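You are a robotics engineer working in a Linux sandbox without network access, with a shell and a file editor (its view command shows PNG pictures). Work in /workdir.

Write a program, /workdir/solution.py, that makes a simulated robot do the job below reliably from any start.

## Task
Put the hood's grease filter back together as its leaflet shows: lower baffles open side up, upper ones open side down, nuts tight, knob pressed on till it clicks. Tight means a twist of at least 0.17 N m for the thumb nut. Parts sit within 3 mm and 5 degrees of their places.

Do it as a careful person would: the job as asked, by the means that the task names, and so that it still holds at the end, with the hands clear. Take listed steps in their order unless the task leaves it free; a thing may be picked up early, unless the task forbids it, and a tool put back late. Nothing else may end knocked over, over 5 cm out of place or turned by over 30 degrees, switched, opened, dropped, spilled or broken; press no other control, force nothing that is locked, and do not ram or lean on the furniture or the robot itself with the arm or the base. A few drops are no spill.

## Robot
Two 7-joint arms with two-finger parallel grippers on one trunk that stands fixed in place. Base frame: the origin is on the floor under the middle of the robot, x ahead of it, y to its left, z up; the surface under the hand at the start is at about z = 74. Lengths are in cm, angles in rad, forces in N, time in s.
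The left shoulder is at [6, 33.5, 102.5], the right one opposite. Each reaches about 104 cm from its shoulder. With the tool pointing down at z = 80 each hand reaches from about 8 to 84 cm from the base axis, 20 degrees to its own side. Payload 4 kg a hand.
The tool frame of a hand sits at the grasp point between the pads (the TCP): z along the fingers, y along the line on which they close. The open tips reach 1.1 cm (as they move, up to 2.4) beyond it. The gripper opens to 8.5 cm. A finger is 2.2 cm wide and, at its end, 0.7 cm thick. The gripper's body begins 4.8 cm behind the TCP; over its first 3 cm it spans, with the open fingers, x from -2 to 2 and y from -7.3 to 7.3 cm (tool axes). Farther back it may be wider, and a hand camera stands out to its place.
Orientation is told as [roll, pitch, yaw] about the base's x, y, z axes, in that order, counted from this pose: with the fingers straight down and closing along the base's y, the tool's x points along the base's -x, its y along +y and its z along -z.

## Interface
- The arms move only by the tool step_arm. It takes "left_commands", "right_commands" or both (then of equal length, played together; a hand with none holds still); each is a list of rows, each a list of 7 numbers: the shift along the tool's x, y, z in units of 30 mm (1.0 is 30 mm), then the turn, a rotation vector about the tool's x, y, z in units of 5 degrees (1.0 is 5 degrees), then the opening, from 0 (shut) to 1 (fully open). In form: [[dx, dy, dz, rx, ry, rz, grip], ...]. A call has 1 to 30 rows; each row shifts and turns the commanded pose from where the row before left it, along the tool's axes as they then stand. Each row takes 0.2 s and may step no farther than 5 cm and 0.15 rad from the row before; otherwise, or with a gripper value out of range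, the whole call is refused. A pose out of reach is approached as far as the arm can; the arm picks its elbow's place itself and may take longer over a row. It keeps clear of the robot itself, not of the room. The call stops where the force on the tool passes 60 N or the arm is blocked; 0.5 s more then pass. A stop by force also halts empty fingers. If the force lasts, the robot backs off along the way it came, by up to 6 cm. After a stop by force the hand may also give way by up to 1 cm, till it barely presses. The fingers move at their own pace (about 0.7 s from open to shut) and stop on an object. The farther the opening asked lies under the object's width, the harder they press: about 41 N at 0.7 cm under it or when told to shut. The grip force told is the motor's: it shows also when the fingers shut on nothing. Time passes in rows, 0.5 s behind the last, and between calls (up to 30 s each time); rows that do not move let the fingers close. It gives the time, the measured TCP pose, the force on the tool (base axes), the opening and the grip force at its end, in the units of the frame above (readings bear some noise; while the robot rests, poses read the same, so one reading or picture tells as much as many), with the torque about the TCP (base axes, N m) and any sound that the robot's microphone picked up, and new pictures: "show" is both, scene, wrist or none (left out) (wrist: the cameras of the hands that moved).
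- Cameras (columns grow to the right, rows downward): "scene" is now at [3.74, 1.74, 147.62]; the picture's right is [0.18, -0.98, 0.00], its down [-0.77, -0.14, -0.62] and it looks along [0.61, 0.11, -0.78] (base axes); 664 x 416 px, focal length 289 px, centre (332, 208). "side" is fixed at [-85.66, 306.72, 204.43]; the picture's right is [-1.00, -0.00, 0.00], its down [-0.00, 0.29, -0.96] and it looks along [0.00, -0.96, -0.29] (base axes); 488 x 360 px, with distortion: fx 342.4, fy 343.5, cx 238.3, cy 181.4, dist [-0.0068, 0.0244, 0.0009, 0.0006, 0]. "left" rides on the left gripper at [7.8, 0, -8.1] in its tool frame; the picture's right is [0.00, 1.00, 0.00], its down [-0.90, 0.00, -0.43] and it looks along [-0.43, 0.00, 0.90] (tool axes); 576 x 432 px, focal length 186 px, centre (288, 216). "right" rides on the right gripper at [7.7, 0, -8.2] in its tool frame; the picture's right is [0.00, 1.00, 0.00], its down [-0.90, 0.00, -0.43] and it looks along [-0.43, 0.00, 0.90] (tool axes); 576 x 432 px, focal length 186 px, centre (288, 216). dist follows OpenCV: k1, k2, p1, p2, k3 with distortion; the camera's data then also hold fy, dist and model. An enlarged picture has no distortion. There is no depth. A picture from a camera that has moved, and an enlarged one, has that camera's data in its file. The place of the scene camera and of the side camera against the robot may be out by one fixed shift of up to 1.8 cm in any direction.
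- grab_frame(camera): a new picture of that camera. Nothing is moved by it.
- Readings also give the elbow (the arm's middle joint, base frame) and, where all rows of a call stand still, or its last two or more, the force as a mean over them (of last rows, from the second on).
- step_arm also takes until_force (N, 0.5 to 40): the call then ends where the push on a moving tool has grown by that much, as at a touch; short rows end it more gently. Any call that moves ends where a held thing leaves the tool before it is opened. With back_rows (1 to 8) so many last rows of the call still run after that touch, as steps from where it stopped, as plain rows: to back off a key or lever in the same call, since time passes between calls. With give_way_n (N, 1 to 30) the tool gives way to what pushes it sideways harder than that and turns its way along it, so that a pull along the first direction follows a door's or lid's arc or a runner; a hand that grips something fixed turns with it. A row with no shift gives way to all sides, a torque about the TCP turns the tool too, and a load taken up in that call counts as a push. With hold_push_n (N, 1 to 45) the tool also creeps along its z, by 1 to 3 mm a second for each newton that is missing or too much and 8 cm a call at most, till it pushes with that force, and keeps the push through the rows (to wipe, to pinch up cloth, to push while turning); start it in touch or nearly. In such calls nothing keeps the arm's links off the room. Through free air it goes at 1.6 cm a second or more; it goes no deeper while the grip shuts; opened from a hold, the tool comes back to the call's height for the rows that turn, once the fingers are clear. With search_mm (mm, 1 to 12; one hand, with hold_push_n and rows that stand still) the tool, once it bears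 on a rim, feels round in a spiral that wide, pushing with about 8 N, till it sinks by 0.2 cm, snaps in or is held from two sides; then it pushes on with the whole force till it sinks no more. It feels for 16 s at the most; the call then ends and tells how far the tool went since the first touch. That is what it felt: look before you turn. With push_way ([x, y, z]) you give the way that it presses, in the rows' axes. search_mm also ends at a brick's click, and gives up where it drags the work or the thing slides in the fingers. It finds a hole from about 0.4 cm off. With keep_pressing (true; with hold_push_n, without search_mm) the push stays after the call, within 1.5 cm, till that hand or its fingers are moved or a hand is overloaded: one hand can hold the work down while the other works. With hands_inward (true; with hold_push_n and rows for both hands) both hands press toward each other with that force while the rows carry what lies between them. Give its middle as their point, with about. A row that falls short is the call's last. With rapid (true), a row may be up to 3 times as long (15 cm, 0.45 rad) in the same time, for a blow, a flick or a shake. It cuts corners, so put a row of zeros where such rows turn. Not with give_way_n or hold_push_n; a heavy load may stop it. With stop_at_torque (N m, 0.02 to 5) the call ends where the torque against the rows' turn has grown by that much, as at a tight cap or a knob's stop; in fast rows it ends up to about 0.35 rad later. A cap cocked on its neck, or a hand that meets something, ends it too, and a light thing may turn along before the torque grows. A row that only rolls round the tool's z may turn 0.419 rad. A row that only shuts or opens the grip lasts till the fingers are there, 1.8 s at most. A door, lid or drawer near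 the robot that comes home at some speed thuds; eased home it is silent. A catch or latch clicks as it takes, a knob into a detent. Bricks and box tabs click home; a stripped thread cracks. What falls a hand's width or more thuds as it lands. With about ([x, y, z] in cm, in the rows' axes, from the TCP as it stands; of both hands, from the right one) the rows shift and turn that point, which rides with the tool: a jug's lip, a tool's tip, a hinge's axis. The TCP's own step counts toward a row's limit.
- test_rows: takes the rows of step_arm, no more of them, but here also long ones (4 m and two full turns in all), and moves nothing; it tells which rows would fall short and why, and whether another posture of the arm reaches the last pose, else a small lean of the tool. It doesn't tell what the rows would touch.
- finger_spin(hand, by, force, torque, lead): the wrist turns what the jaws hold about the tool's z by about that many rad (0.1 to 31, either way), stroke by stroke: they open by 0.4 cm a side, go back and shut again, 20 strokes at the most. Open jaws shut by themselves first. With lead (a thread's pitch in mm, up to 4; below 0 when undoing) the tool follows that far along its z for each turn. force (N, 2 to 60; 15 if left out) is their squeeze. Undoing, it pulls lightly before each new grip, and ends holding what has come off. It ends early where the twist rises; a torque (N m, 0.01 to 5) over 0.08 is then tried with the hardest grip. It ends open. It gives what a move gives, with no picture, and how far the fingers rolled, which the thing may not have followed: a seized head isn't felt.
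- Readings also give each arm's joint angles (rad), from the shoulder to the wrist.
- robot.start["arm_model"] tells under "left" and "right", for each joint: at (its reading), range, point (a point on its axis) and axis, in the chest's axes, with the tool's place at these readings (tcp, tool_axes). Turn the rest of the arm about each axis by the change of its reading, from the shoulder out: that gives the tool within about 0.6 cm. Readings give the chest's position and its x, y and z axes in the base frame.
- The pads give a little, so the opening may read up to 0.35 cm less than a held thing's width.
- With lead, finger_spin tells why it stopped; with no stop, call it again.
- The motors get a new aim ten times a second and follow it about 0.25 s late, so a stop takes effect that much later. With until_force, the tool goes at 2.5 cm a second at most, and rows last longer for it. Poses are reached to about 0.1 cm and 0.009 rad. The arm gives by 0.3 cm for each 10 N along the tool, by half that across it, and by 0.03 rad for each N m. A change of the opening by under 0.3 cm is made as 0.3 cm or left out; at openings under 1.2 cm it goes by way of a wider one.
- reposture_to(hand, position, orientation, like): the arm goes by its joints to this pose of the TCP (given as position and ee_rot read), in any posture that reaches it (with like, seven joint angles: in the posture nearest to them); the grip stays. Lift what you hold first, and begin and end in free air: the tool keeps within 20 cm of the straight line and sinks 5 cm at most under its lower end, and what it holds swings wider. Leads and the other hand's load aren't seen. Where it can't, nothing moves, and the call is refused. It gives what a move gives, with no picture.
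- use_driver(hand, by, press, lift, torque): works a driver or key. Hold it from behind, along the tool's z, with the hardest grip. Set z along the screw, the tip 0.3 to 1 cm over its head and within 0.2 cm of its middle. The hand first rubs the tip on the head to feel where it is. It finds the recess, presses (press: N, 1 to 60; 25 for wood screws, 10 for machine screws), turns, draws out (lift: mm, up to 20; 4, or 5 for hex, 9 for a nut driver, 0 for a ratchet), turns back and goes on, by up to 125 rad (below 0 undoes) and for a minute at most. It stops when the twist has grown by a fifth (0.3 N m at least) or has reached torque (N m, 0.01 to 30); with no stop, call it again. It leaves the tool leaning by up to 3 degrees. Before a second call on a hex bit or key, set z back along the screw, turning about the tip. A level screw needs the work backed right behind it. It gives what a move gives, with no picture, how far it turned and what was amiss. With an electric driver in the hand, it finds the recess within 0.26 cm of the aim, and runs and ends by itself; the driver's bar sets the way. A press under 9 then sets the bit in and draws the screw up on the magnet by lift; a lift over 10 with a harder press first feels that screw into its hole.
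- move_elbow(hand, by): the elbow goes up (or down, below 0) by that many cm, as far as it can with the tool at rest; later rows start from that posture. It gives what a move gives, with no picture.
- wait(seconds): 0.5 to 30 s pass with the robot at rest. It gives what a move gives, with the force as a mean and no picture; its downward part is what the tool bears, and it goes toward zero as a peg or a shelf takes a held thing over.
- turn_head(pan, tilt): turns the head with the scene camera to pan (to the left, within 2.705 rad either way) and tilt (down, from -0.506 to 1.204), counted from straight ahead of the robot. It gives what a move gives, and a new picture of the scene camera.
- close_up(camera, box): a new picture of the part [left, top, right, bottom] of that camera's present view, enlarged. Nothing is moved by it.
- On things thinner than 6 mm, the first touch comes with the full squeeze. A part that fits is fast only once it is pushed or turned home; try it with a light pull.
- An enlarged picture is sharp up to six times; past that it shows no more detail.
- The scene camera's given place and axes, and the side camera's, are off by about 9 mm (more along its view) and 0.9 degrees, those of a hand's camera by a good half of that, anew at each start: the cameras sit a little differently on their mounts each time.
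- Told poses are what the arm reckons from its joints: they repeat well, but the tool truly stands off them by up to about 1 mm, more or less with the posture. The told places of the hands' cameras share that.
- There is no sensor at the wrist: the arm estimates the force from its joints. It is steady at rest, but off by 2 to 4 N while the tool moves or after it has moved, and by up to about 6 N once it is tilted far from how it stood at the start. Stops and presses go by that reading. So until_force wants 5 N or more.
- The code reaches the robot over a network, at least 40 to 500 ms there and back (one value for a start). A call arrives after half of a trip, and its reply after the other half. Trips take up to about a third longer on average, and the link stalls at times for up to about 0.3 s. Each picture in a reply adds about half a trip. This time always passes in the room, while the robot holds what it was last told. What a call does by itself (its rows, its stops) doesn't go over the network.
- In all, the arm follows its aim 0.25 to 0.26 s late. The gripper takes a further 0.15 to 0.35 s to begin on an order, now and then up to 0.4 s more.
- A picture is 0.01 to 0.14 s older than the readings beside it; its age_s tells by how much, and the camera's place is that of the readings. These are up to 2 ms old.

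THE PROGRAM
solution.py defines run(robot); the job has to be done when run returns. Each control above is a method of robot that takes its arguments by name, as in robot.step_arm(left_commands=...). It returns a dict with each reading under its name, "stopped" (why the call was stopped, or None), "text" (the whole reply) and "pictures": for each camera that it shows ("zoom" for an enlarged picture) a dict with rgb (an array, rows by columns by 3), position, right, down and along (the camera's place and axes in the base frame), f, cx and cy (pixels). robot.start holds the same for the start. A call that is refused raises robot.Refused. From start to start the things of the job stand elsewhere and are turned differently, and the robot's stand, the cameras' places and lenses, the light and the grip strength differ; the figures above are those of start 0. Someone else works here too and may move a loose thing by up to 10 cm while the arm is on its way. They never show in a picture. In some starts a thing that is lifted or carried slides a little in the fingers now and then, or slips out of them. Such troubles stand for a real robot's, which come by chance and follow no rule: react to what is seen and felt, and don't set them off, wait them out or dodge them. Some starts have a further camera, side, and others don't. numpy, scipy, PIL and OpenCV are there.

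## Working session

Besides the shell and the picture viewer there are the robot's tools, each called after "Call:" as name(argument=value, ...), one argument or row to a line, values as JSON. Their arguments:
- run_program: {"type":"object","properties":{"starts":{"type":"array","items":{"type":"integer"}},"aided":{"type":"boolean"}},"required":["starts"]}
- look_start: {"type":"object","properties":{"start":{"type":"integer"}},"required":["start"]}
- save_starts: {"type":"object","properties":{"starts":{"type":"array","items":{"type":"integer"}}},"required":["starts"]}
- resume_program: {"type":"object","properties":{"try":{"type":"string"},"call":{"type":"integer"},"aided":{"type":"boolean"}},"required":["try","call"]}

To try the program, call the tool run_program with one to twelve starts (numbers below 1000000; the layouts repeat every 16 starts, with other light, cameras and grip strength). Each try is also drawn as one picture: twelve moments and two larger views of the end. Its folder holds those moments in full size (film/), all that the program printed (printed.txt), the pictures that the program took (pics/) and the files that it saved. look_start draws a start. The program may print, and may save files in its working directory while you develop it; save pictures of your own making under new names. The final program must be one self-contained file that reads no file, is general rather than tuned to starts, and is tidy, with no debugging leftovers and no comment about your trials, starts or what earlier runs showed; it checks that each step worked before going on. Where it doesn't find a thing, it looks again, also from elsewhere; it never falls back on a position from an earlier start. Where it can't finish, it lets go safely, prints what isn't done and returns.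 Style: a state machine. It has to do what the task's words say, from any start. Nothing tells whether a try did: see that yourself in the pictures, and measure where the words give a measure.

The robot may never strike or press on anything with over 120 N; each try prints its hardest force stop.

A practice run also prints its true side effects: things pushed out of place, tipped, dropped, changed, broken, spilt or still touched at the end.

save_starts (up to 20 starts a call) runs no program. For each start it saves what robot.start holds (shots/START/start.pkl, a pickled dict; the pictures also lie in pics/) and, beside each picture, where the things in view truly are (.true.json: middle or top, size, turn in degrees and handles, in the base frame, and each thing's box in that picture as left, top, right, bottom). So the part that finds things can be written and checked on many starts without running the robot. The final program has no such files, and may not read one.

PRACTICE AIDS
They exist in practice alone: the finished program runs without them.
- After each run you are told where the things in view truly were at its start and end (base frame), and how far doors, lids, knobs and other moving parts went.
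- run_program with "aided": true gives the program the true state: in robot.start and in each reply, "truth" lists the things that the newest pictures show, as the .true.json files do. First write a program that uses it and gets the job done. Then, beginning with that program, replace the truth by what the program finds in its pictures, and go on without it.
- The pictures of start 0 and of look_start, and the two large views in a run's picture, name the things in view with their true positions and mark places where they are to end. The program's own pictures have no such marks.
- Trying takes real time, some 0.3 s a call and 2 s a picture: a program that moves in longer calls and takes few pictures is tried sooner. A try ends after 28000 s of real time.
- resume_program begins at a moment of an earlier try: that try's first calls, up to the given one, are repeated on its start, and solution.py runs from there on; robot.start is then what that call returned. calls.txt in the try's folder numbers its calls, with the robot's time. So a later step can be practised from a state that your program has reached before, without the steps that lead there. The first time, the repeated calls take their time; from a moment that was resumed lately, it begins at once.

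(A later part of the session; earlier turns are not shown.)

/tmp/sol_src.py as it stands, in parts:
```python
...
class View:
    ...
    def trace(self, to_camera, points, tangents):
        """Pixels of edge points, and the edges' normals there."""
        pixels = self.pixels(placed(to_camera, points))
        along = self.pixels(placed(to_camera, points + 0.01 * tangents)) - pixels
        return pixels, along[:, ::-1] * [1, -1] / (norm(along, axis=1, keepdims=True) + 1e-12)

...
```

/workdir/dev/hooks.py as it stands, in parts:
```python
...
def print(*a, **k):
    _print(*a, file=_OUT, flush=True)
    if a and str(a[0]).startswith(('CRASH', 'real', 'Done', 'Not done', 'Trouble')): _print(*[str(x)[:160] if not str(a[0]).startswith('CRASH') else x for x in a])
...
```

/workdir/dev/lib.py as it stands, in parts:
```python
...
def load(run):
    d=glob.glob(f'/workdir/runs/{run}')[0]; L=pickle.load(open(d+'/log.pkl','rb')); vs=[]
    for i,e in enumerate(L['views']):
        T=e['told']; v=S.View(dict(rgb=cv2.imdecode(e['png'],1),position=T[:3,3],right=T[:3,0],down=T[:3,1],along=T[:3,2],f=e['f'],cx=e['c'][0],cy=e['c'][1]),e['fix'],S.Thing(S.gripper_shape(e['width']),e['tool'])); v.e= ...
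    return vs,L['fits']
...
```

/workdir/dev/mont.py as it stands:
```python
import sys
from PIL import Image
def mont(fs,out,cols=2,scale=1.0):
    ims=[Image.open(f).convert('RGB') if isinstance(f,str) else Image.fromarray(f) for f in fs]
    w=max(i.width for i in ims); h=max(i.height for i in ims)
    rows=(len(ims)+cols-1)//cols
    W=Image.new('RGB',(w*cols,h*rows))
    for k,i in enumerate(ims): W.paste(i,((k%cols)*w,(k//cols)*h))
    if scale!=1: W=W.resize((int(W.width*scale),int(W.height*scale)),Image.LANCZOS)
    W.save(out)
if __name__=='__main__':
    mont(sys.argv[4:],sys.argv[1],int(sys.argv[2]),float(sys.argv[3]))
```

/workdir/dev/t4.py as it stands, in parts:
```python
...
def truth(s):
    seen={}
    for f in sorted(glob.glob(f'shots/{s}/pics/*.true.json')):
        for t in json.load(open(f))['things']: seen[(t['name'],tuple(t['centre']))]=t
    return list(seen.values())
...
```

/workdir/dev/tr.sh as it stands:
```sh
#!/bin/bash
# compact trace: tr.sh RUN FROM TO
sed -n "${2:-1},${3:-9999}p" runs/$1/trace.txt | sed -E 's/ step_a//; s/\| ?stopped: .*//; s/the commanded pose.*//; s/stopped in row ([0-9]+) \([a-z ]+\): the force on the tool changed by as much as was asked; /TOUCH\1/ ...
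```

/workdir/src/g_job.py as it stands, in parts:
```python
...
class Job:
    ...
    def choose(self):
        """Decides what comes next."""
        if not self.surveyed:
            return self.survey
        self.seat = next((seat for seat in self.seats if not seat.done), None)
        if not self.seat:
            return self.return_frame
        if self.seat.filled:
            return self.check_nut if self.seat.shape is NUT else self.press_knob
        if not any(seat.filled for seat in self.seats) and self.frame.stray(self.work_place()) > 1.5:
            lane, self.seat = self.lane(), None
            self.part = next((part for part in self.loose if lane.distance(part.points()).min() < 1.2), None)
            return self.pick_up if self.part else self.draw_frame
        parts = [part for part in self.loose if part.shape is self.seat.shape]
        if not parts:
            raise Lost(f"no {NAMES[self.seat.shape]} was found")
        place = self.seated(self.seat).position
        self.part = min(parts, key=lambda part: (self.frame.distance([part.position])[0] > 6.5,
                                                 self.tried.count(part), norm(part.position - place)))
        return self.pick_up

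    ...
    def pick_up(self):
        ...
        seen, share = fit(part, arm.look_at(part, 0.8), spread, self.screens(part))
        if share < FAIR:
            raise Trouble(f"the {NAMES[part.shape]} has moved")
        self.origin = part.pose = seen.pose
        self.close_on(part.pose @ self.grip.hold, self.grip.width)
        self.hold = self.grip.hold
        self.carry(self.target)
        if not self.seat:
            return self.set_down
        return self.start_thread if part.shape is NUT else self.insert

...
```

```bash
cd /workdir && cat dev/show.py; cat dev/lib.py | head -60; W=200 dev/tr.sh 014_start26 565 580;  W=200 dev/tr.sh 014_start26 640 652; W=200 dev/tr.sh 014_start26 682 738
```

```text
# show.py RUN k FIT...   : overlays of logged fits
from lib import *
run=sys.argv[1]; k=float(sys.argv[2]); V,F=load(run); ims=[]
for a in sys.argv[3:]:
    if a[0]=='v': ims.append(cv2.resize(V[int(a[1:])].rgb,None,fx=k,fy=k,interpolation=cv2.INTER_CUBIC)); continue
    f=F[int(a)]; v=V[f['view']]; v.camera=f['camera']
    oth=[t for t in (thing(n,T) for n,T in f['others']) if t]
    im=draw(v,[thing(f['shape'],f['result'])],oth,k=k); cv2.putText(im,f"#{a} v{f['view']} {f['shape']} {f['q']:.2f}",(5,18),0,.6,(0,255,0),2); ims.append(im)
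mont(ims,'/workdir/pics/a.png',max(1,int(1750/(576*k))),1)
import sys, glob, pickle, types, os
sys.path.insert(0,'/workdir/dev')
from mont import mont
import numpy as np, cv2
np.set_printoptions(precision=3,suppress=True,linewidth=170)
def source(): return ''.join(open(f).read() for f in sorted(glob.glob('/workdir/src/*.py')))
def module():
    m=types.ModuleType('sol'); sys.modules['sol']=m
    open('/tmp/sol_src.py','w').write(source())
    exec(compile(source(),'/tmp/sol_src.py','exec'),m.__dict__); return m
S=module()
from scipy.spatial.transform import Rotation as Rot
def tool(last,h): return S.pose(last[h+'_position'],Rot.from_euler('xyz',last[h+'_ee_rot']).as_matrix()@np.diag([-1.,1,-1]))
def old(run,fix=np.zeros(6)):
    out=[]
    for e in pickle.load(open(f'/workdir/runs/{run}_start3/log.pkl','rb')):
        h=e['hand']; v=S.View(e['pic'],S.nudge(np.array(fix)),S.Thing(S.gripper_shape(e['last'][h+'_gripper_width']),tool(e['last'],h))); v.e=e; out.append(v)
    return out
def draw(v,things,others=(),k=1.5,cols=((255,0,0),(0,255,255),(255,255,0),(255,0,255))):
    im=cv2.resize(v.rgb,None,fx=k,fy=k,interpolation=cv2.INTER_CUBIC)
    for j,t in enumerate(things):
        oth=[o for o in list(others)+list(things) if o is not t]
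        if t is v.gripper: P=t.points()
        else: P=S.placed(t.pose,v.visible_edges(t,oth)[0])
        for q in v.project(P):
            if abs(q).max()<5000: cv2.circle(im,tuple(np.round(((q+.5)*k-.5)*16).astype(int).tolist()),13,cols[j%len(cols)],-1,cv2.LINE_AA,4)
    return im
def six(T): return np.r_[T[:3,3],S.turn_vector(T)]
def load(run):
    d=glob.glob(f'/workdir/runs/{run}')[0]; L=pickle.load(open(d+'/log.pkl','rb')); vs=[]
    for i,e in enumerate(L['views']):
        T=e['told']; v=S.View(dict(rgb=cv2.imdecode(e['png'],1),position=T[:3,3],right=T[:3,0],down=T[:3,1],along=T[:3,2],f=e['f'],cx=e['c'][0],cy=e['c'][1]),e['fix'],S.Thing(S.gripper_shape(e['width']),e['tool'])); v.e=e; v.id=i; vs.append(v)
    return vs,L['fits']
def thing(name,T): return S.Thing(getattr(S,name),T) if hasattr(S,name) else None
height -0.09
  [397] t=741.7 l n=1  p=[53.08,0.72,80.29] r=[0,0.227,1.568] F=[-0.1,-0.8,-0.1] w=2.32 
state check_seat
  [398] t=743.4 l n=5  p=[53.09,0.79,84.34] r=[0,0.227,1.569] F=[0.4,-1.7,0.5] w=2.32 
    fit#186 v126 FRAME q=0.68 at [61.91,0.236,75.187,0.002,0,0.005] d=[0.057,-0.035,-0.013,0.002,0,0.011]
    fit#187 v127 BAR q=0.91 at [53.105,0.139,77.367,0.016,0.016,-1.574] d=[0.052,0.004,-0.052,0.001,0.018,-0.007]
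stray 0.31 0.9072164948453608
state choose
state pick_up
  [401] t=749.4 l n=17  p=[34.94,37.0,106.46] r=[0,0.004,-3.138] F=[1.7,-1.9,-0.7] w=2.32 
  [402] t=753.0 r n=14  p=[40.82,-11.02,83.76] r=[0.009,0.15,-3.141] F=[-0.6,-1.9,0.1] w=5.04 
    fit#188 v128 NUT q=0.94 at [47.434,-11.997,73.975,0,0,0] d=[-0.316,-0.997,-0.025,0,0,0]
grip thumb nut right 0.0 2.461133912304118 [ 70.8 -11.3  78.3]
  [404] t=756.2 r n=9  p=[47.25,-11.92,81.28] r=[0.005,-0.004,-2.746] F=[-0.5,-1.8,0.5] w=3.72 
    fit#189 v129 NUT q=0.99 at [47.388,-11.979,73.944,0,0,0.393] d=[-0.036,0.034,-0.031,0,0,0]
  [406] t=758.1 r n=3  p=[47.19,-11.91,78.49] r=[0.005,-0.004,-2.746] F=[-0.1,-0.9,1.6] w=3.72 
  [452] t=1186.1 l n=1  p=[70.62,11.75,84.32] r=[-0.004,0.009,2.684] F=[-0.2,-3.0,-1.4] w=3.61 
  [453] t=1189.1 l n=11  p=[70.76,11.65,83.65] r=[0,0,1.923] F=[0.7,-0.4,0.1] w=3.64 
    fit#198 v138 FRAME q=0.66 at [61.935,0.108,75.183,-0.001,0.001,-0.005] d=[0.154,-0.068,-0.017,-0.001,0.001,0.009]
    fit#199 v139 NUT q=1.00 at [70.771,11.646,78.406,-0.007,-0.006,-0.005] d=[-0.03,-0.024,-0.089,-0.006,-0.007,0]
over seat [-0.03 -0.02  0.11] 0.009
state choose
state pick_up
  [456] t=1194.8 l n=16  p=[31.58,13.47,83.79] r=[0,0.148,3.142] F=[0,-1.7,-0.7] w=5.04 
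    fit#200 v140 NUT q=0.97 at [37.513,13.86,73.967,0,0,0] d=[-0.737,0.36,-0.033,0,0,0]
grip thumb nut right 0.0 2.461133912304118 [ 53.1 -11.4  78.3]
  [458] t=1198.5 l n=10  p=[34.9,37.01,106.37] r=[-0.002,0.003,-3.138] F=[-0.6,-1.6,0] w=5.04 
  [459] t=1203.2 r n=20  p=[37.34,13.79,81.11] r=[0.003,0.002,-1.96] F=[-1.6,0.2,0.3] w=3.64 
    fit#201 v141 NUT q=1.00 at [37.375,13.81,73.979,0,0,1.178] d=[-0.099,0.109,0.013,0,0,0]
Trouble: no thumb nut was found
state recover
state choose
state survey
  [483] t=1416.7 r n=10  p=[52.29,0.02,101.06] r=[-0.003,0.253,-3.14] F=[-0.6,-1.6,1.2] w=8.48 
    fit#206 v146 FRAME q=0.48 at [61.761,-1.871,75.2,0,0,-0.012] d=[-3.233,-1.934,0,0,0,-0.012]
    fit#207 v146 FRAME q=0.48 at [61.761,-1.864,75.2,0,0,-0.012] d=[2.766,-1.926,0,0,0,-0.012]
    fit#208 v146 FRAME q=0.38 at [62.821,-2.065,75.2,0,0,-0.038] d=[-8.174,-2.127,0,0,0,-0.038]
    fit#209 v146 FRAME q=0.38 at [60.679,0.003,75.2,0,0,-0.103] d=[7.684,-0.06,0,0,0,-0.103]
    fit#210 v146 FRAME q=0.50 at [61.823,2.394,75.2,0,0,-0.012] d=[-3.172,-6.669,0,0,0,-0.012]
    fit#211 v146 FRAME q=0.50 at [61.82,2.387,75.2,0,0,-0.012] d=[2.825,-6.675,0,0,0,-0.012]
    fit#212 v146 FRAME q=0.37 at [62.712,6.689,75.2,0,0,-0.037] d=[-8.283,-2.373,0,0,0,-0.037]
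    fit#213 v146 FRAME q=0.45 at [61.309,2.899,75.2,0,0,-0.099] d=[8.314,-6.163,0,0,0,-0.099]
    fit#214 v146 FRAME q=0.47 at [61.777,-1.921,75.2,0,0,-0.016] d=[-3.218,7.017,0,0,0,-0.016]
    fit#215 v146 FRAME q=0.48 at [61.762,-1.87,75.2,0,0,-0.012] d=[2.767,7.067,0,0,0,-0.012]
    fit#216 v146 FRAME q=0.31 at [63.227,-6.937,75.2,0,0,0.142] d=[-7.768,2.0,0,0,0,0.142]
    fit#217 v146 FRAME q=0.27 at [60.196,-6.269,75.2,0,0,-0.066] d=[7.201,2.668,0,0,0,-0.066]
    fit#218 v146 FRAME q=0.33 at [61.96,14.713,75.2,0,0,0.022] d=[-3.034,-3.349,0,0,0,0.022]
    fit#219 v146 FRAME q=0.32 at [61.685,12.711,75.2,0,0,-0.076] d=[2.691,-5.351,0,0,0,-0.076]
    fit#220 v146 FRAME q=0.28 at [65.154,13.039,75.2,0,0,-0.144] d=[-5.84,-5.023,0,0,0,-0.144]
    fit#221 v146 FRAME q=0.32 at [60.049,12.48,75.2,0,0,-0.022] d=[7.054,-5.583,0,0,0,-0.022]
    fit#222 v146 FRAME q=0.28 at [60.906,-18.362,75.2,0,0,0.106] d=[-4.089,-0.425,0,0,0,0.106]
    fit#223 v146 FRAME q=0.32 at [59.936,-19.63,75.2,0,0,0.039] d=[0.941,-1.693,0,0,0,0.039]
    fit#224 v146 FRAME q=0.25 at [63.779,-11.943,75.2,0,0,0.005] d=[-7.215,5.995,0,0,0,0.005]
    fit#225 v146 FRAME q=0.30 at [60.454,-17.309,75.2,0,0,0.108] d=[7.46,0.629,0,0,0,0.108]
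  [485] t=1429.8 r n=14  p=[66.41,-28.62,103.54] r=[-0.003,0.253,-3.138] F=[-1.7,-0.5,1.4] w=8.48 
  [487] t=1433.2 r n=11  p=[45.89,-22.6,103.57] r=[0.004,0.049,-3.14] F=[-0.4,-1.2,1.2] w=8.48 
  [489] t=1435.8 r n=7  p=[34.97,-37.04,106.39] r=[0,0.002,3.142] F=[0.9,-0.2,0.4] w=8.48 
  [490] t=1439.9 l n=14  p=[66.37,27.45,103.47] r=[-0.007,0.255,-3.14] F=[0.9,-1.9,0.3] w=8.51 
  [492] t=1443.3 l n=11  p=[45.85,21.4,103.48] r=[-0.002,0.049,-3.138] F=[0.4,-2.2,0.6] w=8.51 
loose [('thumb n',[71.0,16.5,75.2]),('thumb n',[51.0,-15.8,74.0]),('thumb n',[49.2,-7.2,74.0]),('thumb n',[70.5,-17.0,75.2]),('thumb n',[53.0,-17.0,75.2]),('knob',[48.2,-4.0,74.0])]
state choose
state pick_up
  [494] t=1450.6 l n=14  p=[42.62,-7.16,83.58] r=[-0.002,0.15,-3.142] F=[0.6,-2.7,0.5] w=5.04 
    fit#226 v151 NUT q=0.81 at [49.782,-8.255,73.959,0,0,0] d=[0.532,-1.005,-0.041,0,0,0]
Trouble: the thumb nut can't be gripped where it lies
state recover
state choose
state pick_up
  [496] t=1462.0 l n=14  p=[64.31,16.67,84.84] r=[-0.002,0.15,-3.142] F=[0.6,0.4,0.2] w=5.04 
    fit#227 v152 NUT q=0.00 at [71.032,16.497,75.2,0,0,0] d=[0.032,-0.003,0,0,0,0]
    fit#228 v152 NUT q=0.14 at [70.588,13.787,75.472,0.195,-0.059,0] d=[-0.412,-2.713,0.272,0.195,-0.059,0]
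    fit#229 v152 NUT q=0.22 at [71.205,14.037,77.406,0,-2.944,0.341] d=[-0.205,-2.463,-0.806,0.23,0.178,0]
    fit#230 v152 NUT q=0.12 at [69.21,14.398,76.37,-0.133,0.733,0.056] d=[-1.352,-2.102,-0.482,-0.142,-0.065,0]
    fit#231 v152 NUT q=0.15 at [69.184,14.022,77.164,-0.049,1.293,0.045] d=[-0.846,-2.478,-1.061,-0.062,-0.206,0]
    fit#232 v152 NUT q=0.19 at [69.418,13.838,76.476,-0.253,0.257,-0.041] d=[-1.203,-2.006,-1.345,0.443,-0.135,0]
    fit#233 v152 NUT q=0.20 at [70.387,12.775,77.209,-1.367,0.448,0.275] d=[0.646,-1.544,-2.769,-0.121,-0.358,0]
    fit#234 v152 NUT q=0.19 at [71.613,13.785,76.415,-0.266,-0.222,0.025] d=[0.279,-2.136,-1.073,0.43,0.173,0]
    fit#235 v152 NUT q=0.35 at [70.162,12.898,77.698,-1.736,-0.498,-0.407] d=[-1.467,-2.513,-1.905,-0.514,0.307,0]
    fit#236 v152 NUT q=0.13 at [71.631,14.364,76.267,-0.135,-0.782,-0.057] d=[0.471,-2.136,0.277,-0.143,0.017,0]
    fit#237 v152 NUT q=0.15 at [71.841,13.992,77.106,-0.071,-1.208,-0.066] d=[0.72,-2.508,-0.092,-0.091,0.291,0]
    fit#238 v152 NUT q=0.37 at [70.984,14.529,76.268,1.346,-0.183,0.218] d=[0.26,-1.492,1.962,0.677,0.218,0]
    fit#239 v152 NUT q=0.25 at [70.633,14.662,76.876,1.329,-0.308,0.371] d=[0.674,-0.035,2.501,0.113,0.519,0]
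    fit#240 v152 NUT q=0.22 at [70.273,14.32,76.814,1.107,0.126,-0.188] d=[-1.17,-1.413,2.205,0.436,-0.282,0]
    fit#241 v152 NUT q=0.52 at [69.472,14.703,77.033,1.333,0.3,-0.379] d=[-2.191,-0.65,1.532,0.12,-0.528,0]
Trouble: the thumb nut is not where it was
state recover
```

```bash
cd /workdir && for r in 014_start1 014_start9 014_start12 014_start5; do echo == $r; for n in $(grep -n "^Trouble" runs/$r/trace.txt | cut -d: -f1); do W=190 dev/tr.sh $r $((n-5)) $((n+13)) | grep -v "^state \(recover\|choose\)"; echo --; done; done
```

```text
== 014_start1
  [341] t=578.3 r n=3  p=[48.82,-15.46,79.67] r=[0.002,0.002,-2.751] F=[-0.5,0.4,1.1] w=3.73 
  [342] t=579.4 r n=2  p=[48.99,-15.44,79.72] r=[0.002,0.002,-2.751] F=[-1.1,0.6,0.4] w=3.73 
  [343] t=580.8 r n=4 {'uf': 9} p=[48.99,-15.54,77.91] r=[0.002,0,-2.751] F=[-0.1,-0.7,1.6] w=3.73 
  [344] t=582.1 r n=1  p=[49.0,-15.52,77.95] r=[-0.007,0.003,-2.751] F=[-0.4,-0.6,0.5] w=2.45 g=28.9 
  [345] t=583.4 r n=5  p=[49.0,-15.49,82.28] r=[-0.007,0.005,-2.751] F=[-0.4,-0.4,-1.7] w=0.0 g=21.2 stopped in row 5 (right hand): the held thing left the tool; 
Trouble: stopped in row 5 (right hand): the held thing left the tool; 
  [346] t=584.8 r n=1  p=[49.0,-15.5,82.31] r=[-0.007,0.005,-2.751] F=[-0.7,-0.1,-1.4] w=3.0 
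  [347] t=586.2 r n=4  p=[48.94,-15.52,86.8] r=[-0.007,0.005,-2.751] F=[-1.8,-0.5,-1.9] w=3.0 
state pick_up
  [348] t=589.1 r n=9  p=[42.39,-15.54,89.29] r=[0.002,0.15,-3.141] F=[0.4,-0.1,-0.2] w=5.0 
    fit#166 v114 NUT q=0.97 at [49.007,-15.708,75.178,0,0,0.391] d=[-0.09,-0.223,-0.022,0,0,0]
grip thumb nut right 0.0 2.461133912304118 [ 69.5 -10.5  78.2]
  [350] t=592.3 r n=9  p=[49.06,-15.7,82.44] r=[0.002,0.004,-2.747] F=[-1.5,-0.3,0.7] w=3.8 
    fit#167 v115 NUT q=0.97 at [48.956,-15.694,75.166,0,0,0.393] d=[-0.042,0.032,-0.012,0,0,0]
  [352] t=594.0 r n=3  p=[49.0,-15.72,79.69] r=[0.002,0.004,-2.747] F=[-0.5,-1.1,0.7] w=3.8 
  [353] t=595.5 r n=4 {'uf': 9} p=[49.03,-15.72,77.85] r=[0.002,0.004,-2.747] F=[0.5,-0.8,2.1] w=3.8 
  [354] t=596.8 r n=1  p=[49.03,-15.73,77.85] r=[0.004,0.004,-2.747] F=[0.5,-0.8,2.1] w=2.4 g=29.0 
--
== 014_start9
  [164] t=343.1 l n=2  p=[74.29,35.18,80.01] r=[0.007,0.199,-3.138] F=[0.5,2.2,1.1] w=4.29 
  [165] t=344.6 l n=3 {'uf': 9} p=[74.57,35.18,78.26] r=[0.007,0.199,-3.138] F=[0.4,2.5,0.7] w=4.29 
  [166] t=346.5 l n=1  p=[74.56,35.18,78.27] r=[0.007,0.199,-3.138] F=[-0.1,1.9,1.1] w=3.01 g=45.0 
  [167] t=348.3 l n=5  p=[74.56,35.16,83.39] r=[0.007,0.199,-3.138] F=[0.3,1.1,-0.3] w=3.01 g=45.1 
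  [168] t=350.7 l n=17  p=[67.97,18.23,83.55] r=[0.005,0.199,-3.138] F=[1.7,1.7,0.4] w=0.0 g=32.3 stopped in row 8 (left hand): the held thing left the tool; 
Trouble: stopped in row 8 (left hand): the held thing left the tool; 
  [169] t=352.2 l n=1  p=[67.95,18.22,83.54] r=[0.007,0.199,-3.14] F=[0.8,0.9,0.5] w=3.47 
state pick_up
  [170] t=354.6 l n=8  p=[61.58,18.22,94.4] r=[-0.002,0.15,-3.14] F=[0.8,-1.2,0.8] w=4.99 
    fit#73 v45 LOWER q=0.40 at [67.025,18.091,75.181,0.001,0,-0.01] d=[-1.419,-0.122,-0.019,0.001,0,-0.013]
    fit#74 v45 UPPER q=0.44 at [67.313,17.893,75.199,0,0,-0.009] d=[-1.132,-0.321,-0.001,0,0,-0.012]
    fit#75 v45 LOWER q=0.57 at [66.151,17.785,75.896,-0.058,0,-0.009] d=[-2.294,-0.426,0.396,-0.058,0.001,-0.012]
    fit#76 v45 LOWER q=0.50 at [67.574,18.183,76.265,0.257,0.008,-0.006] d=[-0.87,-0.031,-0.235,0.257,0.008,-0.008]
    fit#77 v45 LOWER q=0.55 at [68.501,17.932,77.814,0.003,0.027,-0.008] d=[0.056,-0.285,0.314,0.003,0.027,-0.01]
    fit#78 v45 LOWER q=0.55 at [67.457,17.941,78.186,0.001,-0.01,-0.007] d=[-0.988,-0.273,-0.314,0.001,-0.01,-0.01]
    fit#79 v45 UPPER q=0.58 at [65.594,17.768,75.24,-0.142,0.012,-0.007] d=[-2.851,-0.441,-0.26,-0.142,0.012,-0.009]
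    fit#80 v45 UPPER q=0.60 at [66.419,17.895,76.405,0.043,-0.007,-0.008] d=[-2.026,-0.316,-0.095,0.043,-0.007,-0.01]
--
    fit#78 v45 LOWER q=0.55 at [67.457,17.941,78.186,0.001,-0.01,-0.007] d=[-0.988,-0.273,-0.314,0.001,-0.01,-0.01]
    fit#79 v45 UPPER q=0.58 at [65.594,17.768,75.24,-0.142,0.012,-0.007] d=[-2.851,-0.441,-0.26,-0.142,0.012,-0.009]
    fit#80 v45 UPPER q=0.60 at [66.419,17.895,76.405,0.043,-0.007,-0.008] d=[-2.026,-0.316,-0.095,0.043,-0.007,-0.01]
    fit#81 v45 UPPER q=0.55 at [66.628,17.854,77.068,0.04,0.026,-0.008] d=[-1.817,-0.358,-0.432,0.04,0.026,-0.01]
    fit#82 v45 UPPER q=0.44 at [66.927,17.951,78.059,0.018,-0.006,-0.007] d=[-1.518,-0.262,-0.441,0.018,-0.006,-0.01]
Trouble: the lower baffle is not where it was
state survey
  [172] t=359.9 l n=9  p=[52.36,6.52,101.07] r=[0.002,0.249,-3.136] F=[-0.2,1.6,-0.7] w=8.48 
    fit#83 v46 FRAME q=0.87 at [62.168,6.581,75.2,0,0,-0.006] d=[-3.023,0.036,0,0,0,-0.006]
  [174] t=364.6 l n=14  p=[71.51,34.88,103.48] r=[0.002,0.249,-3.138] F=[-0.5,1.3,1.2] w=8.48 
  [176] t=368.0 l n=11  p=[50.99,28.87,103.55] r=[0.003,0.049,-3.138] F=[0.1,0.5,2.1] w=8.48 
  [178] t=370.8 l n=7  p=[34.88,36.98,106.34] r=[0.003,0.002,-3.14] F=[0.2,0.2,0.3] w=8.48 
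  [179] t=375.4 r n=16  p=[71.52,-21.11,103.7] r=[-0.005,0.253,-3.142] F=[0.2,0.6,0.4] w=8.51 
  [181] t=378.8 r n=11  p=[51.01,-15.15,103.7] r=[-0.011,0.054,3.14] F=[1.0,0.4,0.3] w=8.51 
    fit#84 v47 LOWER q=0.94 at [75.076,40.822,75.215,0.001,0,0.001] d=[-0.174,-0.178,0.015,0.001,0,0.001]
    fit#85 v47 UPPER q=0.82 at [74.948,40.74,75.162,0,0,0.002] d=[-0.302,-0.26,-0.038,0,0,0.002]
    fit#86 v48 LOWER q=0.95 at [70.085,22.11,75.202,0,0,0.01] d=[-0.165,-0.14,0.002,0,0,0.01]
--
== 014_start12
  [75] t=173.5 r n=3  p=[48.56,-9.89,79.84] r=[-0.003,0,-2.749] F=[2.0,-1.1,0.4] w=3.73 
  [76] t=174.5 r n=2  p=[48.67,-10.01,79.75] r=[-0.003,0,-2.749] F=[1.6,0.6,-0.1] w=3.73 
  [77] t=175.8 r n=3 {'uf': 9} p=[48.68,-9.99,77.89] r=[-0.003,0,-2.749] F=[2.3,-0.1,0.7] w=3.73 
  [78] t=177.0 r n=1  p=[48.68,-10,77.92] r=[-0.003,0,-2.749] F=[2.3,-0.2,0.9] w=2.43 g=23.8 
  [79] t=178.6 r n=5  p=[48.72,-10,83.24] r=[-0.003,0,-2.751] F=[1.9,-0.7,1.1] w=0.0 g=17.6 stopped in row 5 (right hand): the held thing left the tool; 
Trouble: stopped in row 5 (right hand): the held thing left the tool; 
  [80] t=180.1 r n=1  p=[48.7,-9.98,83.22] r=[-0.003,0,-2.749] F=[2.0,-0.8,0.8] w=3.0 
state pick_up
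  [81] t=182.5 r n=9  p=[41.96,-9.99,90.26] r=[-0.002,0.152,3.14] F=[1.6,-0.8,-0.5] w=5.0 
    fit#47 v21 NUT q=0.92 at [48.402,-9.629,75.192,0,0,0.391] d=[-0.153,0.456,-0.008,0,0,0]
grip thumb nut right 0.0 2.461133912304118 [ 42.4 -11.1  74. ]
  [83] t=185.6 r n=9  p=[48.36,-9.65,82.47] r=[-0.002,0.002,-2.751] F=[3.6,-0.8,0.2] w=3.81 
    fit#48 v22 NUT q=0.91 at [48.365,-9.634,75.195,0,0,0.393] d=[-0.036,0.01,0.003,0,0,0]
  [85] t=187.2 r n=3  p=[48.37,-9.65,79.72] r=[-0.002,0.002,-2.751] F=[0.5,0,0.9] w=3.81 
  [86] t=188.6 r n=4 {'uf': 9} p=[48.32,-9.61,77.89] r=[0,0,-2.751] F=[0.4,-0.4,0.8] w=3.81 
  [87] t=189.8 r n=1  p=[48.32,-9.61,77.91] r=[0,0,-2.751] F=[0.4,-0.5,1.2] w=2.43 g=23.7 
  [88] t=191.4 r n=5  p=[48.34,-9.65,83.25] r=[-0.002,0,-2.751] F=[2.5,-0.7,0.1] w=2.43 g=23.5 
--
  [185] t=335.0 l n=2  p=[60.08,1.33,80.66] r=[0,0.209,3.129] F=[-1.4,0.8,-1.7] w=3.0 g=24.0 
    fit#84 v54 LOWER q=0.94 at [60.596,1.266,77.717,-0.002,0,-0.007] d=[-0.014,-0.028,0.024,-0.001,0.001,0.002]
    fit#85 v55 FRAME q=0.79 at [60.606,1.285,75.224,-0.001,0,-0.008] d=[-0.01,0.002,0.024,-0.001,0,0]
  [188] t=336.9 l n=2  p=[60.04,1.35,80.41] r=[0,0.209,3.129] F=[-1.4,-0.4,-1.2] w=3.0 g=23.7 
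  [189] t=339.0 l n=9 {'uf': 7} p=[60.23,1.7,79.26] r=[-0.007,0.208,3.131] F=[-0.5,-1.0,-0.5] w=0.19 g=17.5 stopped in row 7 (left hand): the held thing left the tool; 
Trouble: stopped in row 7 (left hand): the held thing left the tool; 
  [190] t=340.2 l n=1  p=[60.23,1.68,79.3] r=[-0.005,0.208,3.131] F=[-1.2,-0.2,-1.0] w=3.48 
  [191] t=341.6 l n=4  p=[59.32,1.64,83.73] r=[-0.005,0.21,3.131] F=[-1.4,0.2,-1.4] w=3.48 
state pick_up
  [192] t=343.6 l n=7  p=[53.84,1.74,90.07] r=[0,0.15,3.14] F=[-0.8,-1.0,-0.9] w=5.0 
    fit#86 v56 LOWER q=0.92 at [60.853,0.224,75.256,0.001,-0.001,-0.01] d=[0.116,-1.434,0.056,0.001,-0.001,-0.006]
    fit#87 v56 UPPER q=0.74 at [60.522,0.311,75.098,-0.001,0.001,-0.021] d=[-0.215,-1.349,-0.102,-0.001,0.001,-0.017]
grip lower baffle left 0.5 3.0 [60.6  1.3 75.7]
  [194] t=347.3 l n=7  p=[59.43,0.24,82.86] r=[0,0.201,3.133] F=[0,1.1,-0.2] w=4.29 
    fit#88 v57 LOWER q=0.88 at [60.754,0.219,75.333,0,-0.001,-0.009] d=[-0.099,-0.006,0.077,0,0,0.002]
  [196] t=349.0 l n=3  p=[59.88,0.27,80.28] r=[0,0.201,3.133] F=[-0.7,0.9,-0.8] w=4.29 
  [197] t=350.4 l n=4 {'uf': 9} p=[60.25,0.31,78.56] r=[0,0.201,3.133] F=[-1.4,1.3,-0.4] w=4.29 
--
  [199] t=353.8 l n=5  p=[60.24,0.17,83.63] r=[-0.002,0.201,3.131] F=[-1.5,0.5,-1.4] w=3.0 g=23.6 
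  [200] t=355.0 l n=3  p=[60.12,1.3,83.72] r=[-0.002,0.201,3.133] F=[-1.3,-0.8,0.1] w=3.0 g=23.8 
state insert
    fit#89 v58 LOWER q=0.90 at [60.584,1.282,80.742,0.001,0.007,-0.006] d=[-0.016,-0.02,0.242,-0.001,0.008,0.003]
    fit#90 v59 FRAME q=0.44 at [60.649,0.512,75.178,0,-0.001,-0.01] d=[0.048,-0.773,-0.022,0,-0.001,-0.003]
Trouble: the frame is not where it was
  [203] t=357.1 l n=2  p=[60.13,1.35,85.15] r=[-0.002,0.201,3.133] F=[-0.3,-1.1,-2.0] w=3.0 g=24.1 
  [204] t=358.3 l n=3  p=[60.25,0.25,83.43] r=[0.002,0.209,3.133] F=[-1.0,-0.4,-0.6] w=3.0 g=23.3 
  [205] t=363.6 l n=22 {'uf': 7} p=[60.29,0.2,78.65] r=[0.003,0.206,3.133] F=[-0.1,-1.7,-1.5] w=3.0 g=24.0 TOUCH22
  [206] t=364.8 l n=1  p=[60.3,0.32,78.64] r=[0.003,0.206,3.133] F=[0.4,-0.7,-0.7] w=3.51 
  [207] t=366.2 l n=4  p=[59.34,0.22,83.08] r=[0.003,0.208,3.133] F=[0.4,1.4,-2.6] w=3.51 
state survey
  [208] t=368.8 l n=10  p=[50.89,1.3,101.09] r=[-0.003,0.253,3.14] F=[-1.6,0.9,-1.9] w=8.53 
    fit#91 v60 FRAME q=0.83 at [60.683,0.17,75.2,0,0,-0.007] d=[-2.923,-1.116,0,0,0,-0.007]
  [210] t=373.0 l n=14  p=[66.73,29.93,103.57] r=[-0.003,0.252,3.138] F=[-0.4,-0.1,-2.9] w=8.53 
  [212] t=376.0 l n=11  p=[46.24,23.96,103.66] r=[-0.004,0.049,3.14] F=[-0.1,0.9,-1.2] w=8.53 
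  [214] t=378.8 l n=6  p=[35.24,36.92,106.57] r=[-0.002,0.002,3.136] F=[-0.9,1.4,-0.9] w=8.53 
--
== 014_start5
  [69] t=159.0 l n=15  p=[44.15,8.83,84.94] r=[0.005,0.155,-3.14] F=[-0.5,-1.3,-0.3] w=5.04 
    fit#43 v19 NUT q=0.95 at [50.82,8.434,75.19,0,0,0] d=[-0.18,-0.316,-0.01,0,0,0]
grip thumb nut left 0.0 2.461133912304118 [38.8 -2.1 74. ]
  [71] t=162.3 l n=9  p=[50.7,8.57,82.45] r=[0.003,0.009,2.749] F=[-1.0,-0.8,0.8] w=3.72 
    fit#44 v20 NUT q=0.00 at [50.794,8.428,75.191,0,0,-0.393] d=[-0.022,-0.016,0.001,0,0,0]
Trouble: the thumb nut has moved
  [73] t=164.0 l n=4  p=[50.73,8.53,86.97] r=[0.003,0.01,2.749] F=[-0.3,0,-1.5] w=3.72 
state pick_up
  [74] t=166.6 l n=9  p=[44.06,8.45,85.0] r=[0,0.143,-3.14] F=[-0.2,-1.4,0.6] w=5.04 
    fit#45 v21 NUT q=0.09 at [48.965,8.321,75.204,0,0,-0.393] d=[-1.67,-0.814,0.004,0,0,0]
    fit#46 v21 NUT q=0.09 at [49.166,8.956,75.538,-0.005,-0.115,-0.392] d=[-1.727,-0.151,0.338,0.017,-0.113,0]
    fit#47 v21 NUT q=0.10 at [48.514,9.129,76.925,0.603,-3.03,0.282] d=[1.865,1.524,-0.325,0.171,0.074,0]
    fit#48 v21 NUT q=0.22 at [48.908,8.852,76.03,0.018,0.173,-0.413] d=[-1.262,-0.07,-0.806,0.295,-0.565,0]
    fit#49 v21 NUT q=0.16 at [48.163,7.516,76.808,-0.271,1.119,-0.305] d=[-0.157,-1.059,-1.925,0.079,-0.35,0]
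    fit#50 v21 NUT q=0.18 at [48.914,7.782,76.038,-0.725,0.028,-0.288] d=[-1.434,-0.744,-0.516,0.074,-0.231,0]
    fit#51 v21 NUT q=0.11 at [49.13,7.384,76.698,-1.319,0.068,0.003] d=[-0.98,-0.254,-1.032,0.132,-0.482,0]
    fit#52 v21 NUT q=0.16 at [48.983,8.37,76.148,-0.662,-0.105,-0.528] d=[-1.508,-0.889,1.267,-0.162,0.413,0]
--
    fit#55 v21 NUT q=0.47 at [49.317,9.028,76.731,0.28,-1.398,-0.323] d=[-0.061,0.618,2.22,-0.03,0.076,0]
    fit#56 v21 NUT q=0.15 at [48.963,9.301,76.165,0.719,0.176,-0.207] d=[-2.046,0.103,0.788,-0.107,0.443,0]
    fit#57 v21 NUT q=0.05 at [49.053,9.14,77.016,1.37,-0.879,-0.662] d=[-1.795,0.794,1.012,0.02,-0.481,0]
    fit#58 v21 NUT q=0.20 at [48.922,9.652,76.039,0.543,0.269,-0.446] d=[-1.632,-0.051,-0.866,-0.001,-0.274,0]
    fit#59 v21 NUT q=0.11 at [48.957,9.846,76.807,1.113,0.635,-0.574] d=[-0.961,-0.406,-1.423,0.107,-0.395,0]
Trouble: the thumb nut is not where it was
state survey
  [76] t=172.0 l n=11  p=[60.83,1.37,101.06] r=[-0.007,0.242,3.14] F=[0.3,-0.1,-0.1] w=8.51 
    fit#60 v22 FRAME q=0.81 at [70.476,1.407,75.2,0,0,-0.001] d=[-3.025,0.023,0,0,0,-0.001]
  [78] t=175.7 l n=13  p=[66.73,29.9,103.57] r=[0,0.244,-3.142] F=[-1.0,-0.3,-0.6] w=8.51 
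  [80] t=178.6 l n=11  p=[46.26,23.87,103.75] r=[0,0.045,-3.138] F=[0.1,-0.5,0.1] w=8.51 
  [82] t=180.7 l n=7  p=[35.11,37.08,106.62] r=[-0.002,-0.002,3.14] F=[-0.4,0.4,-0.3] w=8.51 
  [83] t=184.9 r n=14  p=[66.62,-26.07,103.52] r=[0.002,0.249,-3.142] F=[-0.9,-1.1,-0.1] w=8.51 
  [85] t=187.8 r n=11  p=[46.02,-20.09,103.68] r=[0.005,0.05,3.138] F=[0.4,-1.2,-0.4] w=8.51 
    fit#61 v23 LOWER q=0.97 at [70.03,30.149,75.222,0,0,-0.007] d=[-0.22,-0.101,0.022,0,0,-0.007]
    fit#62 v23 UPPER q=0.89 at [69.926,30.115,75.185,0,0,-0.005] d=[-0.324,-0.135,-0.015,0,0,-0.005]
    fit#63 v23 LOWER q=0.96 at [70,24.487,75.218,0,0,0] d=[-0.25,-0.013,0.018,0,0,0]
--
```

```bash
cd /workdir/dev && cat > truth.py <<'EOF'
# truth.py RUN : moves of things between consecutive views
from lib import *
V,F=load(sys.argv[1]); last={}
for v in V:
    for t in (v.e['truth'] or []):
        pass
    break
print(V[5].e['truth'][:3] if isinstance(V[5].e['truth'],list) else V[5].e['truth'])
EOF
python3 truth.py 014_start26 | cut -c1-1500
```

```text
[{'name': 'filter frame', 'centre': [75.2, 0.2, 77.2], 'size': [25.6, 20.2, 4.0], 'yaw': -89.0, 'tilt': 0, 'foot_top_z': [75.2, 79.2]}, {'name': 'baffle', 'centre': [52.8, 26.3, 75.8], 'size': [3.0, 19.0, 1.2], 'yaw': -14.0, 'tilt': 0, 'foot_top_z': [75.2, 76.4]}, {'name': 'baffle', 'centre': [74.4, 23.3, 75.8], 'size': [3.0, 19.0, 1.2], 'yaw': -89.0, 'tilt': 0, 'foot_top_z': [75.2, 76.4]}]
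```

```bash
cd /workdir && cat > dev/stats.py <<'EOF'
# stats.py RUNGLOB : spreads of the readings that the checks go by
import sys,glob,re,numpy as np
np.set_printoptions(precision=2,suppress=True,linewidth=200)
for f in sorted(glob.glob(f'/workdir/runs/{sys.argv[1]}/trace.txt')):
    L=open(f).read().split('\n'); st=None; slides=[]; H=[]; ST=[]; OS=[]; Q={}
    for i,l in enumerate(L):
        if l.startswith('state'): st=l.split()[1]
        m=re.match(r'\s+fit#(\d+) v\S+ (\w+) q=(\S+) at (\[.*?\]) d=(\[.*\])',l)
        if m and st in('insert','start_thread','set_on_stud','set_down','check_seat','check_nut','press_knob'):
            d=np.array(eval(m[5])); Q.setdefault((m[2]=='FRAME',),[]).append(float(m[3]))
            if m[2]!='FRAME' and st in('insert','start_thread','set_on_stud','set_down') and (abs(d[:3]).max()>.2 or abs(d[3:]).max()>.03): slides.append((i+1,m[2],m[3],d))
        if l.startswith('height'): H.append(float(l.split()[1]))
        if l.startswith('stray'): ST.append(float(l.split()[1]))
        if l.startswith('over seat'): OS.append(float(l.split(']')[0].replace('[',' ').split()[-1]))
    print(f.split('/')[-2],'minq',{k[0]:min(v) for k,v in Q.items()}); print('  height',np.array(H)); print('  stray',np.array(ST)); print('  over',np.array(OS))
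    for s in slides: print('  slide',*s)
EOF
python3 dev/stats.py '014*'; grep -h "finger" runs/014_start12/trace.txt | cut -c1-520 | sed -n 1,3p; grep -c "heard" runs/014*/trace.txt; grep -h "heard" runs/014*/trace.txt | sed 's/.*j7=//' | cut -c1-100
```

```text
014_start1 minq {False: 0.85, True: 0.62}
  height [-0.13 -0.05 -0.    0.01  0.09  0.04  0.14  0.08  0.13 -0.04  0.03  0.6   0.49  0.6   0.5   0.69  0.6   0.43  0.33  0.19]
  stray [0.1  0.26 0.21 0.11 0.08 0.11 0.18 0.19 0.13 0.13 0.14]
  over [ 0.1   0.1   0.07  0.1   0.05 -0.05]
014_start12 minq {False: 0.85, True: 0.44}
  height [-0.07 -0.19  0.01  0.    0.01  0.02  0.14  0.04  0.01  0.14 -0.12  0.56  0.4   0.63  0.49  0.58  0.46  0.63  0.54  0.22]
  stray [0.09 0.11 0.15 0.11 0.13 0.12 0.15 0.08 0.07 0.14 0.2 ]
  over [ 0.13  0.09  0.17  0.08  0.2  -0.  ]
  slide 285 LOWER 0.90 [-0.02 -0.02  0.24 -0.    0.01  0.  ]
  slide 334 LOWER 0.92 [ 0.25 -0.06  0.26 -0.    0.01  0.  ]
014_start14 minq {False: 0.73, True: 0.58}
  height [-0.13  0.04 -0.01  0.03  0.16 -0.02  0.11  0.04  0.01 -0.06  0.04  0.67  0.6   0.54  0.47  0.71  0.55  0.6   0.5   0.17]
  stray [0.16 0.17 0.11 0.07 0.14 0.11 0.08 0.15 0.09 0.32 0.18]
  over [ 0.04  0.02  0.15  0.11  0.14 -0.03]
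014_start26 minq {False: 0.67, True: 0.59}
  height [-0.08 -0.1   0.07  0.09  0.11 -0.02  0.01  0.07  0.05  0.1   0.77  0.4  -0.09  0.66  0.59  0.68  0.56  1.01  0.44]
  stray [0.14 0.3  0.17 0.2  0.21 0.1  0.12 0.11 0.14 0.11 0.31]
  over [0.12 0.11 0.07]
  slide 553 BAR 0.76 [-0.31  0.01 -0.15 -0.    0.02 -0.  ]
014_start5 minq {False: 0.83, True: 0.67}
  height [-0.14 -0.08  0.05 -0.01  0.01 -0.01 -0.    0.03  0.02  0.05  0.03  0.65  0.53  0.6   0.47  0.61  0.51  0.65  0.53  0.18]
  stray [0.12 0.17 0.13 0.11 0.1  0.13 0.13 0.16 0.16 0.06 0.15]
  over [0.11 0.12 0.09 0.16 0.13 0.03]
014_start9 minq {False: 0.77, True: 0.66}
  height [-0.03 -0.09 -0.06  0.06  0.03  0.17 -0.02  0.07 -0.01  0.09  0.01  0.63  0.55  0.64  0.56  0.68  0.62  0.62  0.51  0.21]
  stray [0.15 0.13 0.16 0.1  0.16 0.21 0.08 0.09 0.14 0.12 0.17]
  over [0.11 0.15 0.13 0.17 0.12 0.01]
  slide 388 UPPER 0.90 [-0.24 -0.04 -0.26  0.    0.02  0.  ]
  [418] t=764.5 r finger n=0 {'by': 31, 'force': 15, 'torque': 0.24, 'lead': 1} p=[69.38, -11.37, 81.22] r=[0.0, -0.009, 0.491] F=[2.3, -1.9, 1.5] w=3.75 g=0.1 ey=-15.71 j7=-2.77 fingers rolled: 13.09 | strokes: 5
  [419] t=837.0 r finger n=0 {'by': 31, 'force': 15, 'torque': 0.24, 'lead': 1} p=[69.31, -11.38, 80.96] r=[-0.01, -0.015, 0.497] F=[2.0, -1.4, 0.1] w=3.75 g=0.0 ey=-15.0 j7=-2.751 fingers rolled: 15.708 | strokes: 6
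  [420] t=876.6 r finger n=0 {'by': 31, 'force': 15, 'torque': 0.24, 'lead': 1} p=[69.31, -11.3, 80.86] r=[0.003, 0.021, 3.07] F=[1.3, -1.2, 0.7] w=3.73 g=0.0 ey=-21.19 j7=-0.4 fingers rolled: 4.276 | strokes: 4 | stopped: the twist at the wrist rose to the torque asked for
runs/014_start1/trace.txt:1
runs/014_start12/trace.txt:1
runs/014_start14/trace.txt:1
runs/014_start26/trace.txt:0
runs/014_start5/trace.txt:1
runs/014_start9/trace.txt:1
0.234 heard: snap
0.204 heard: snap
0.145 heard: snap
0.22 heard: snap
0.017 heard: snap
```

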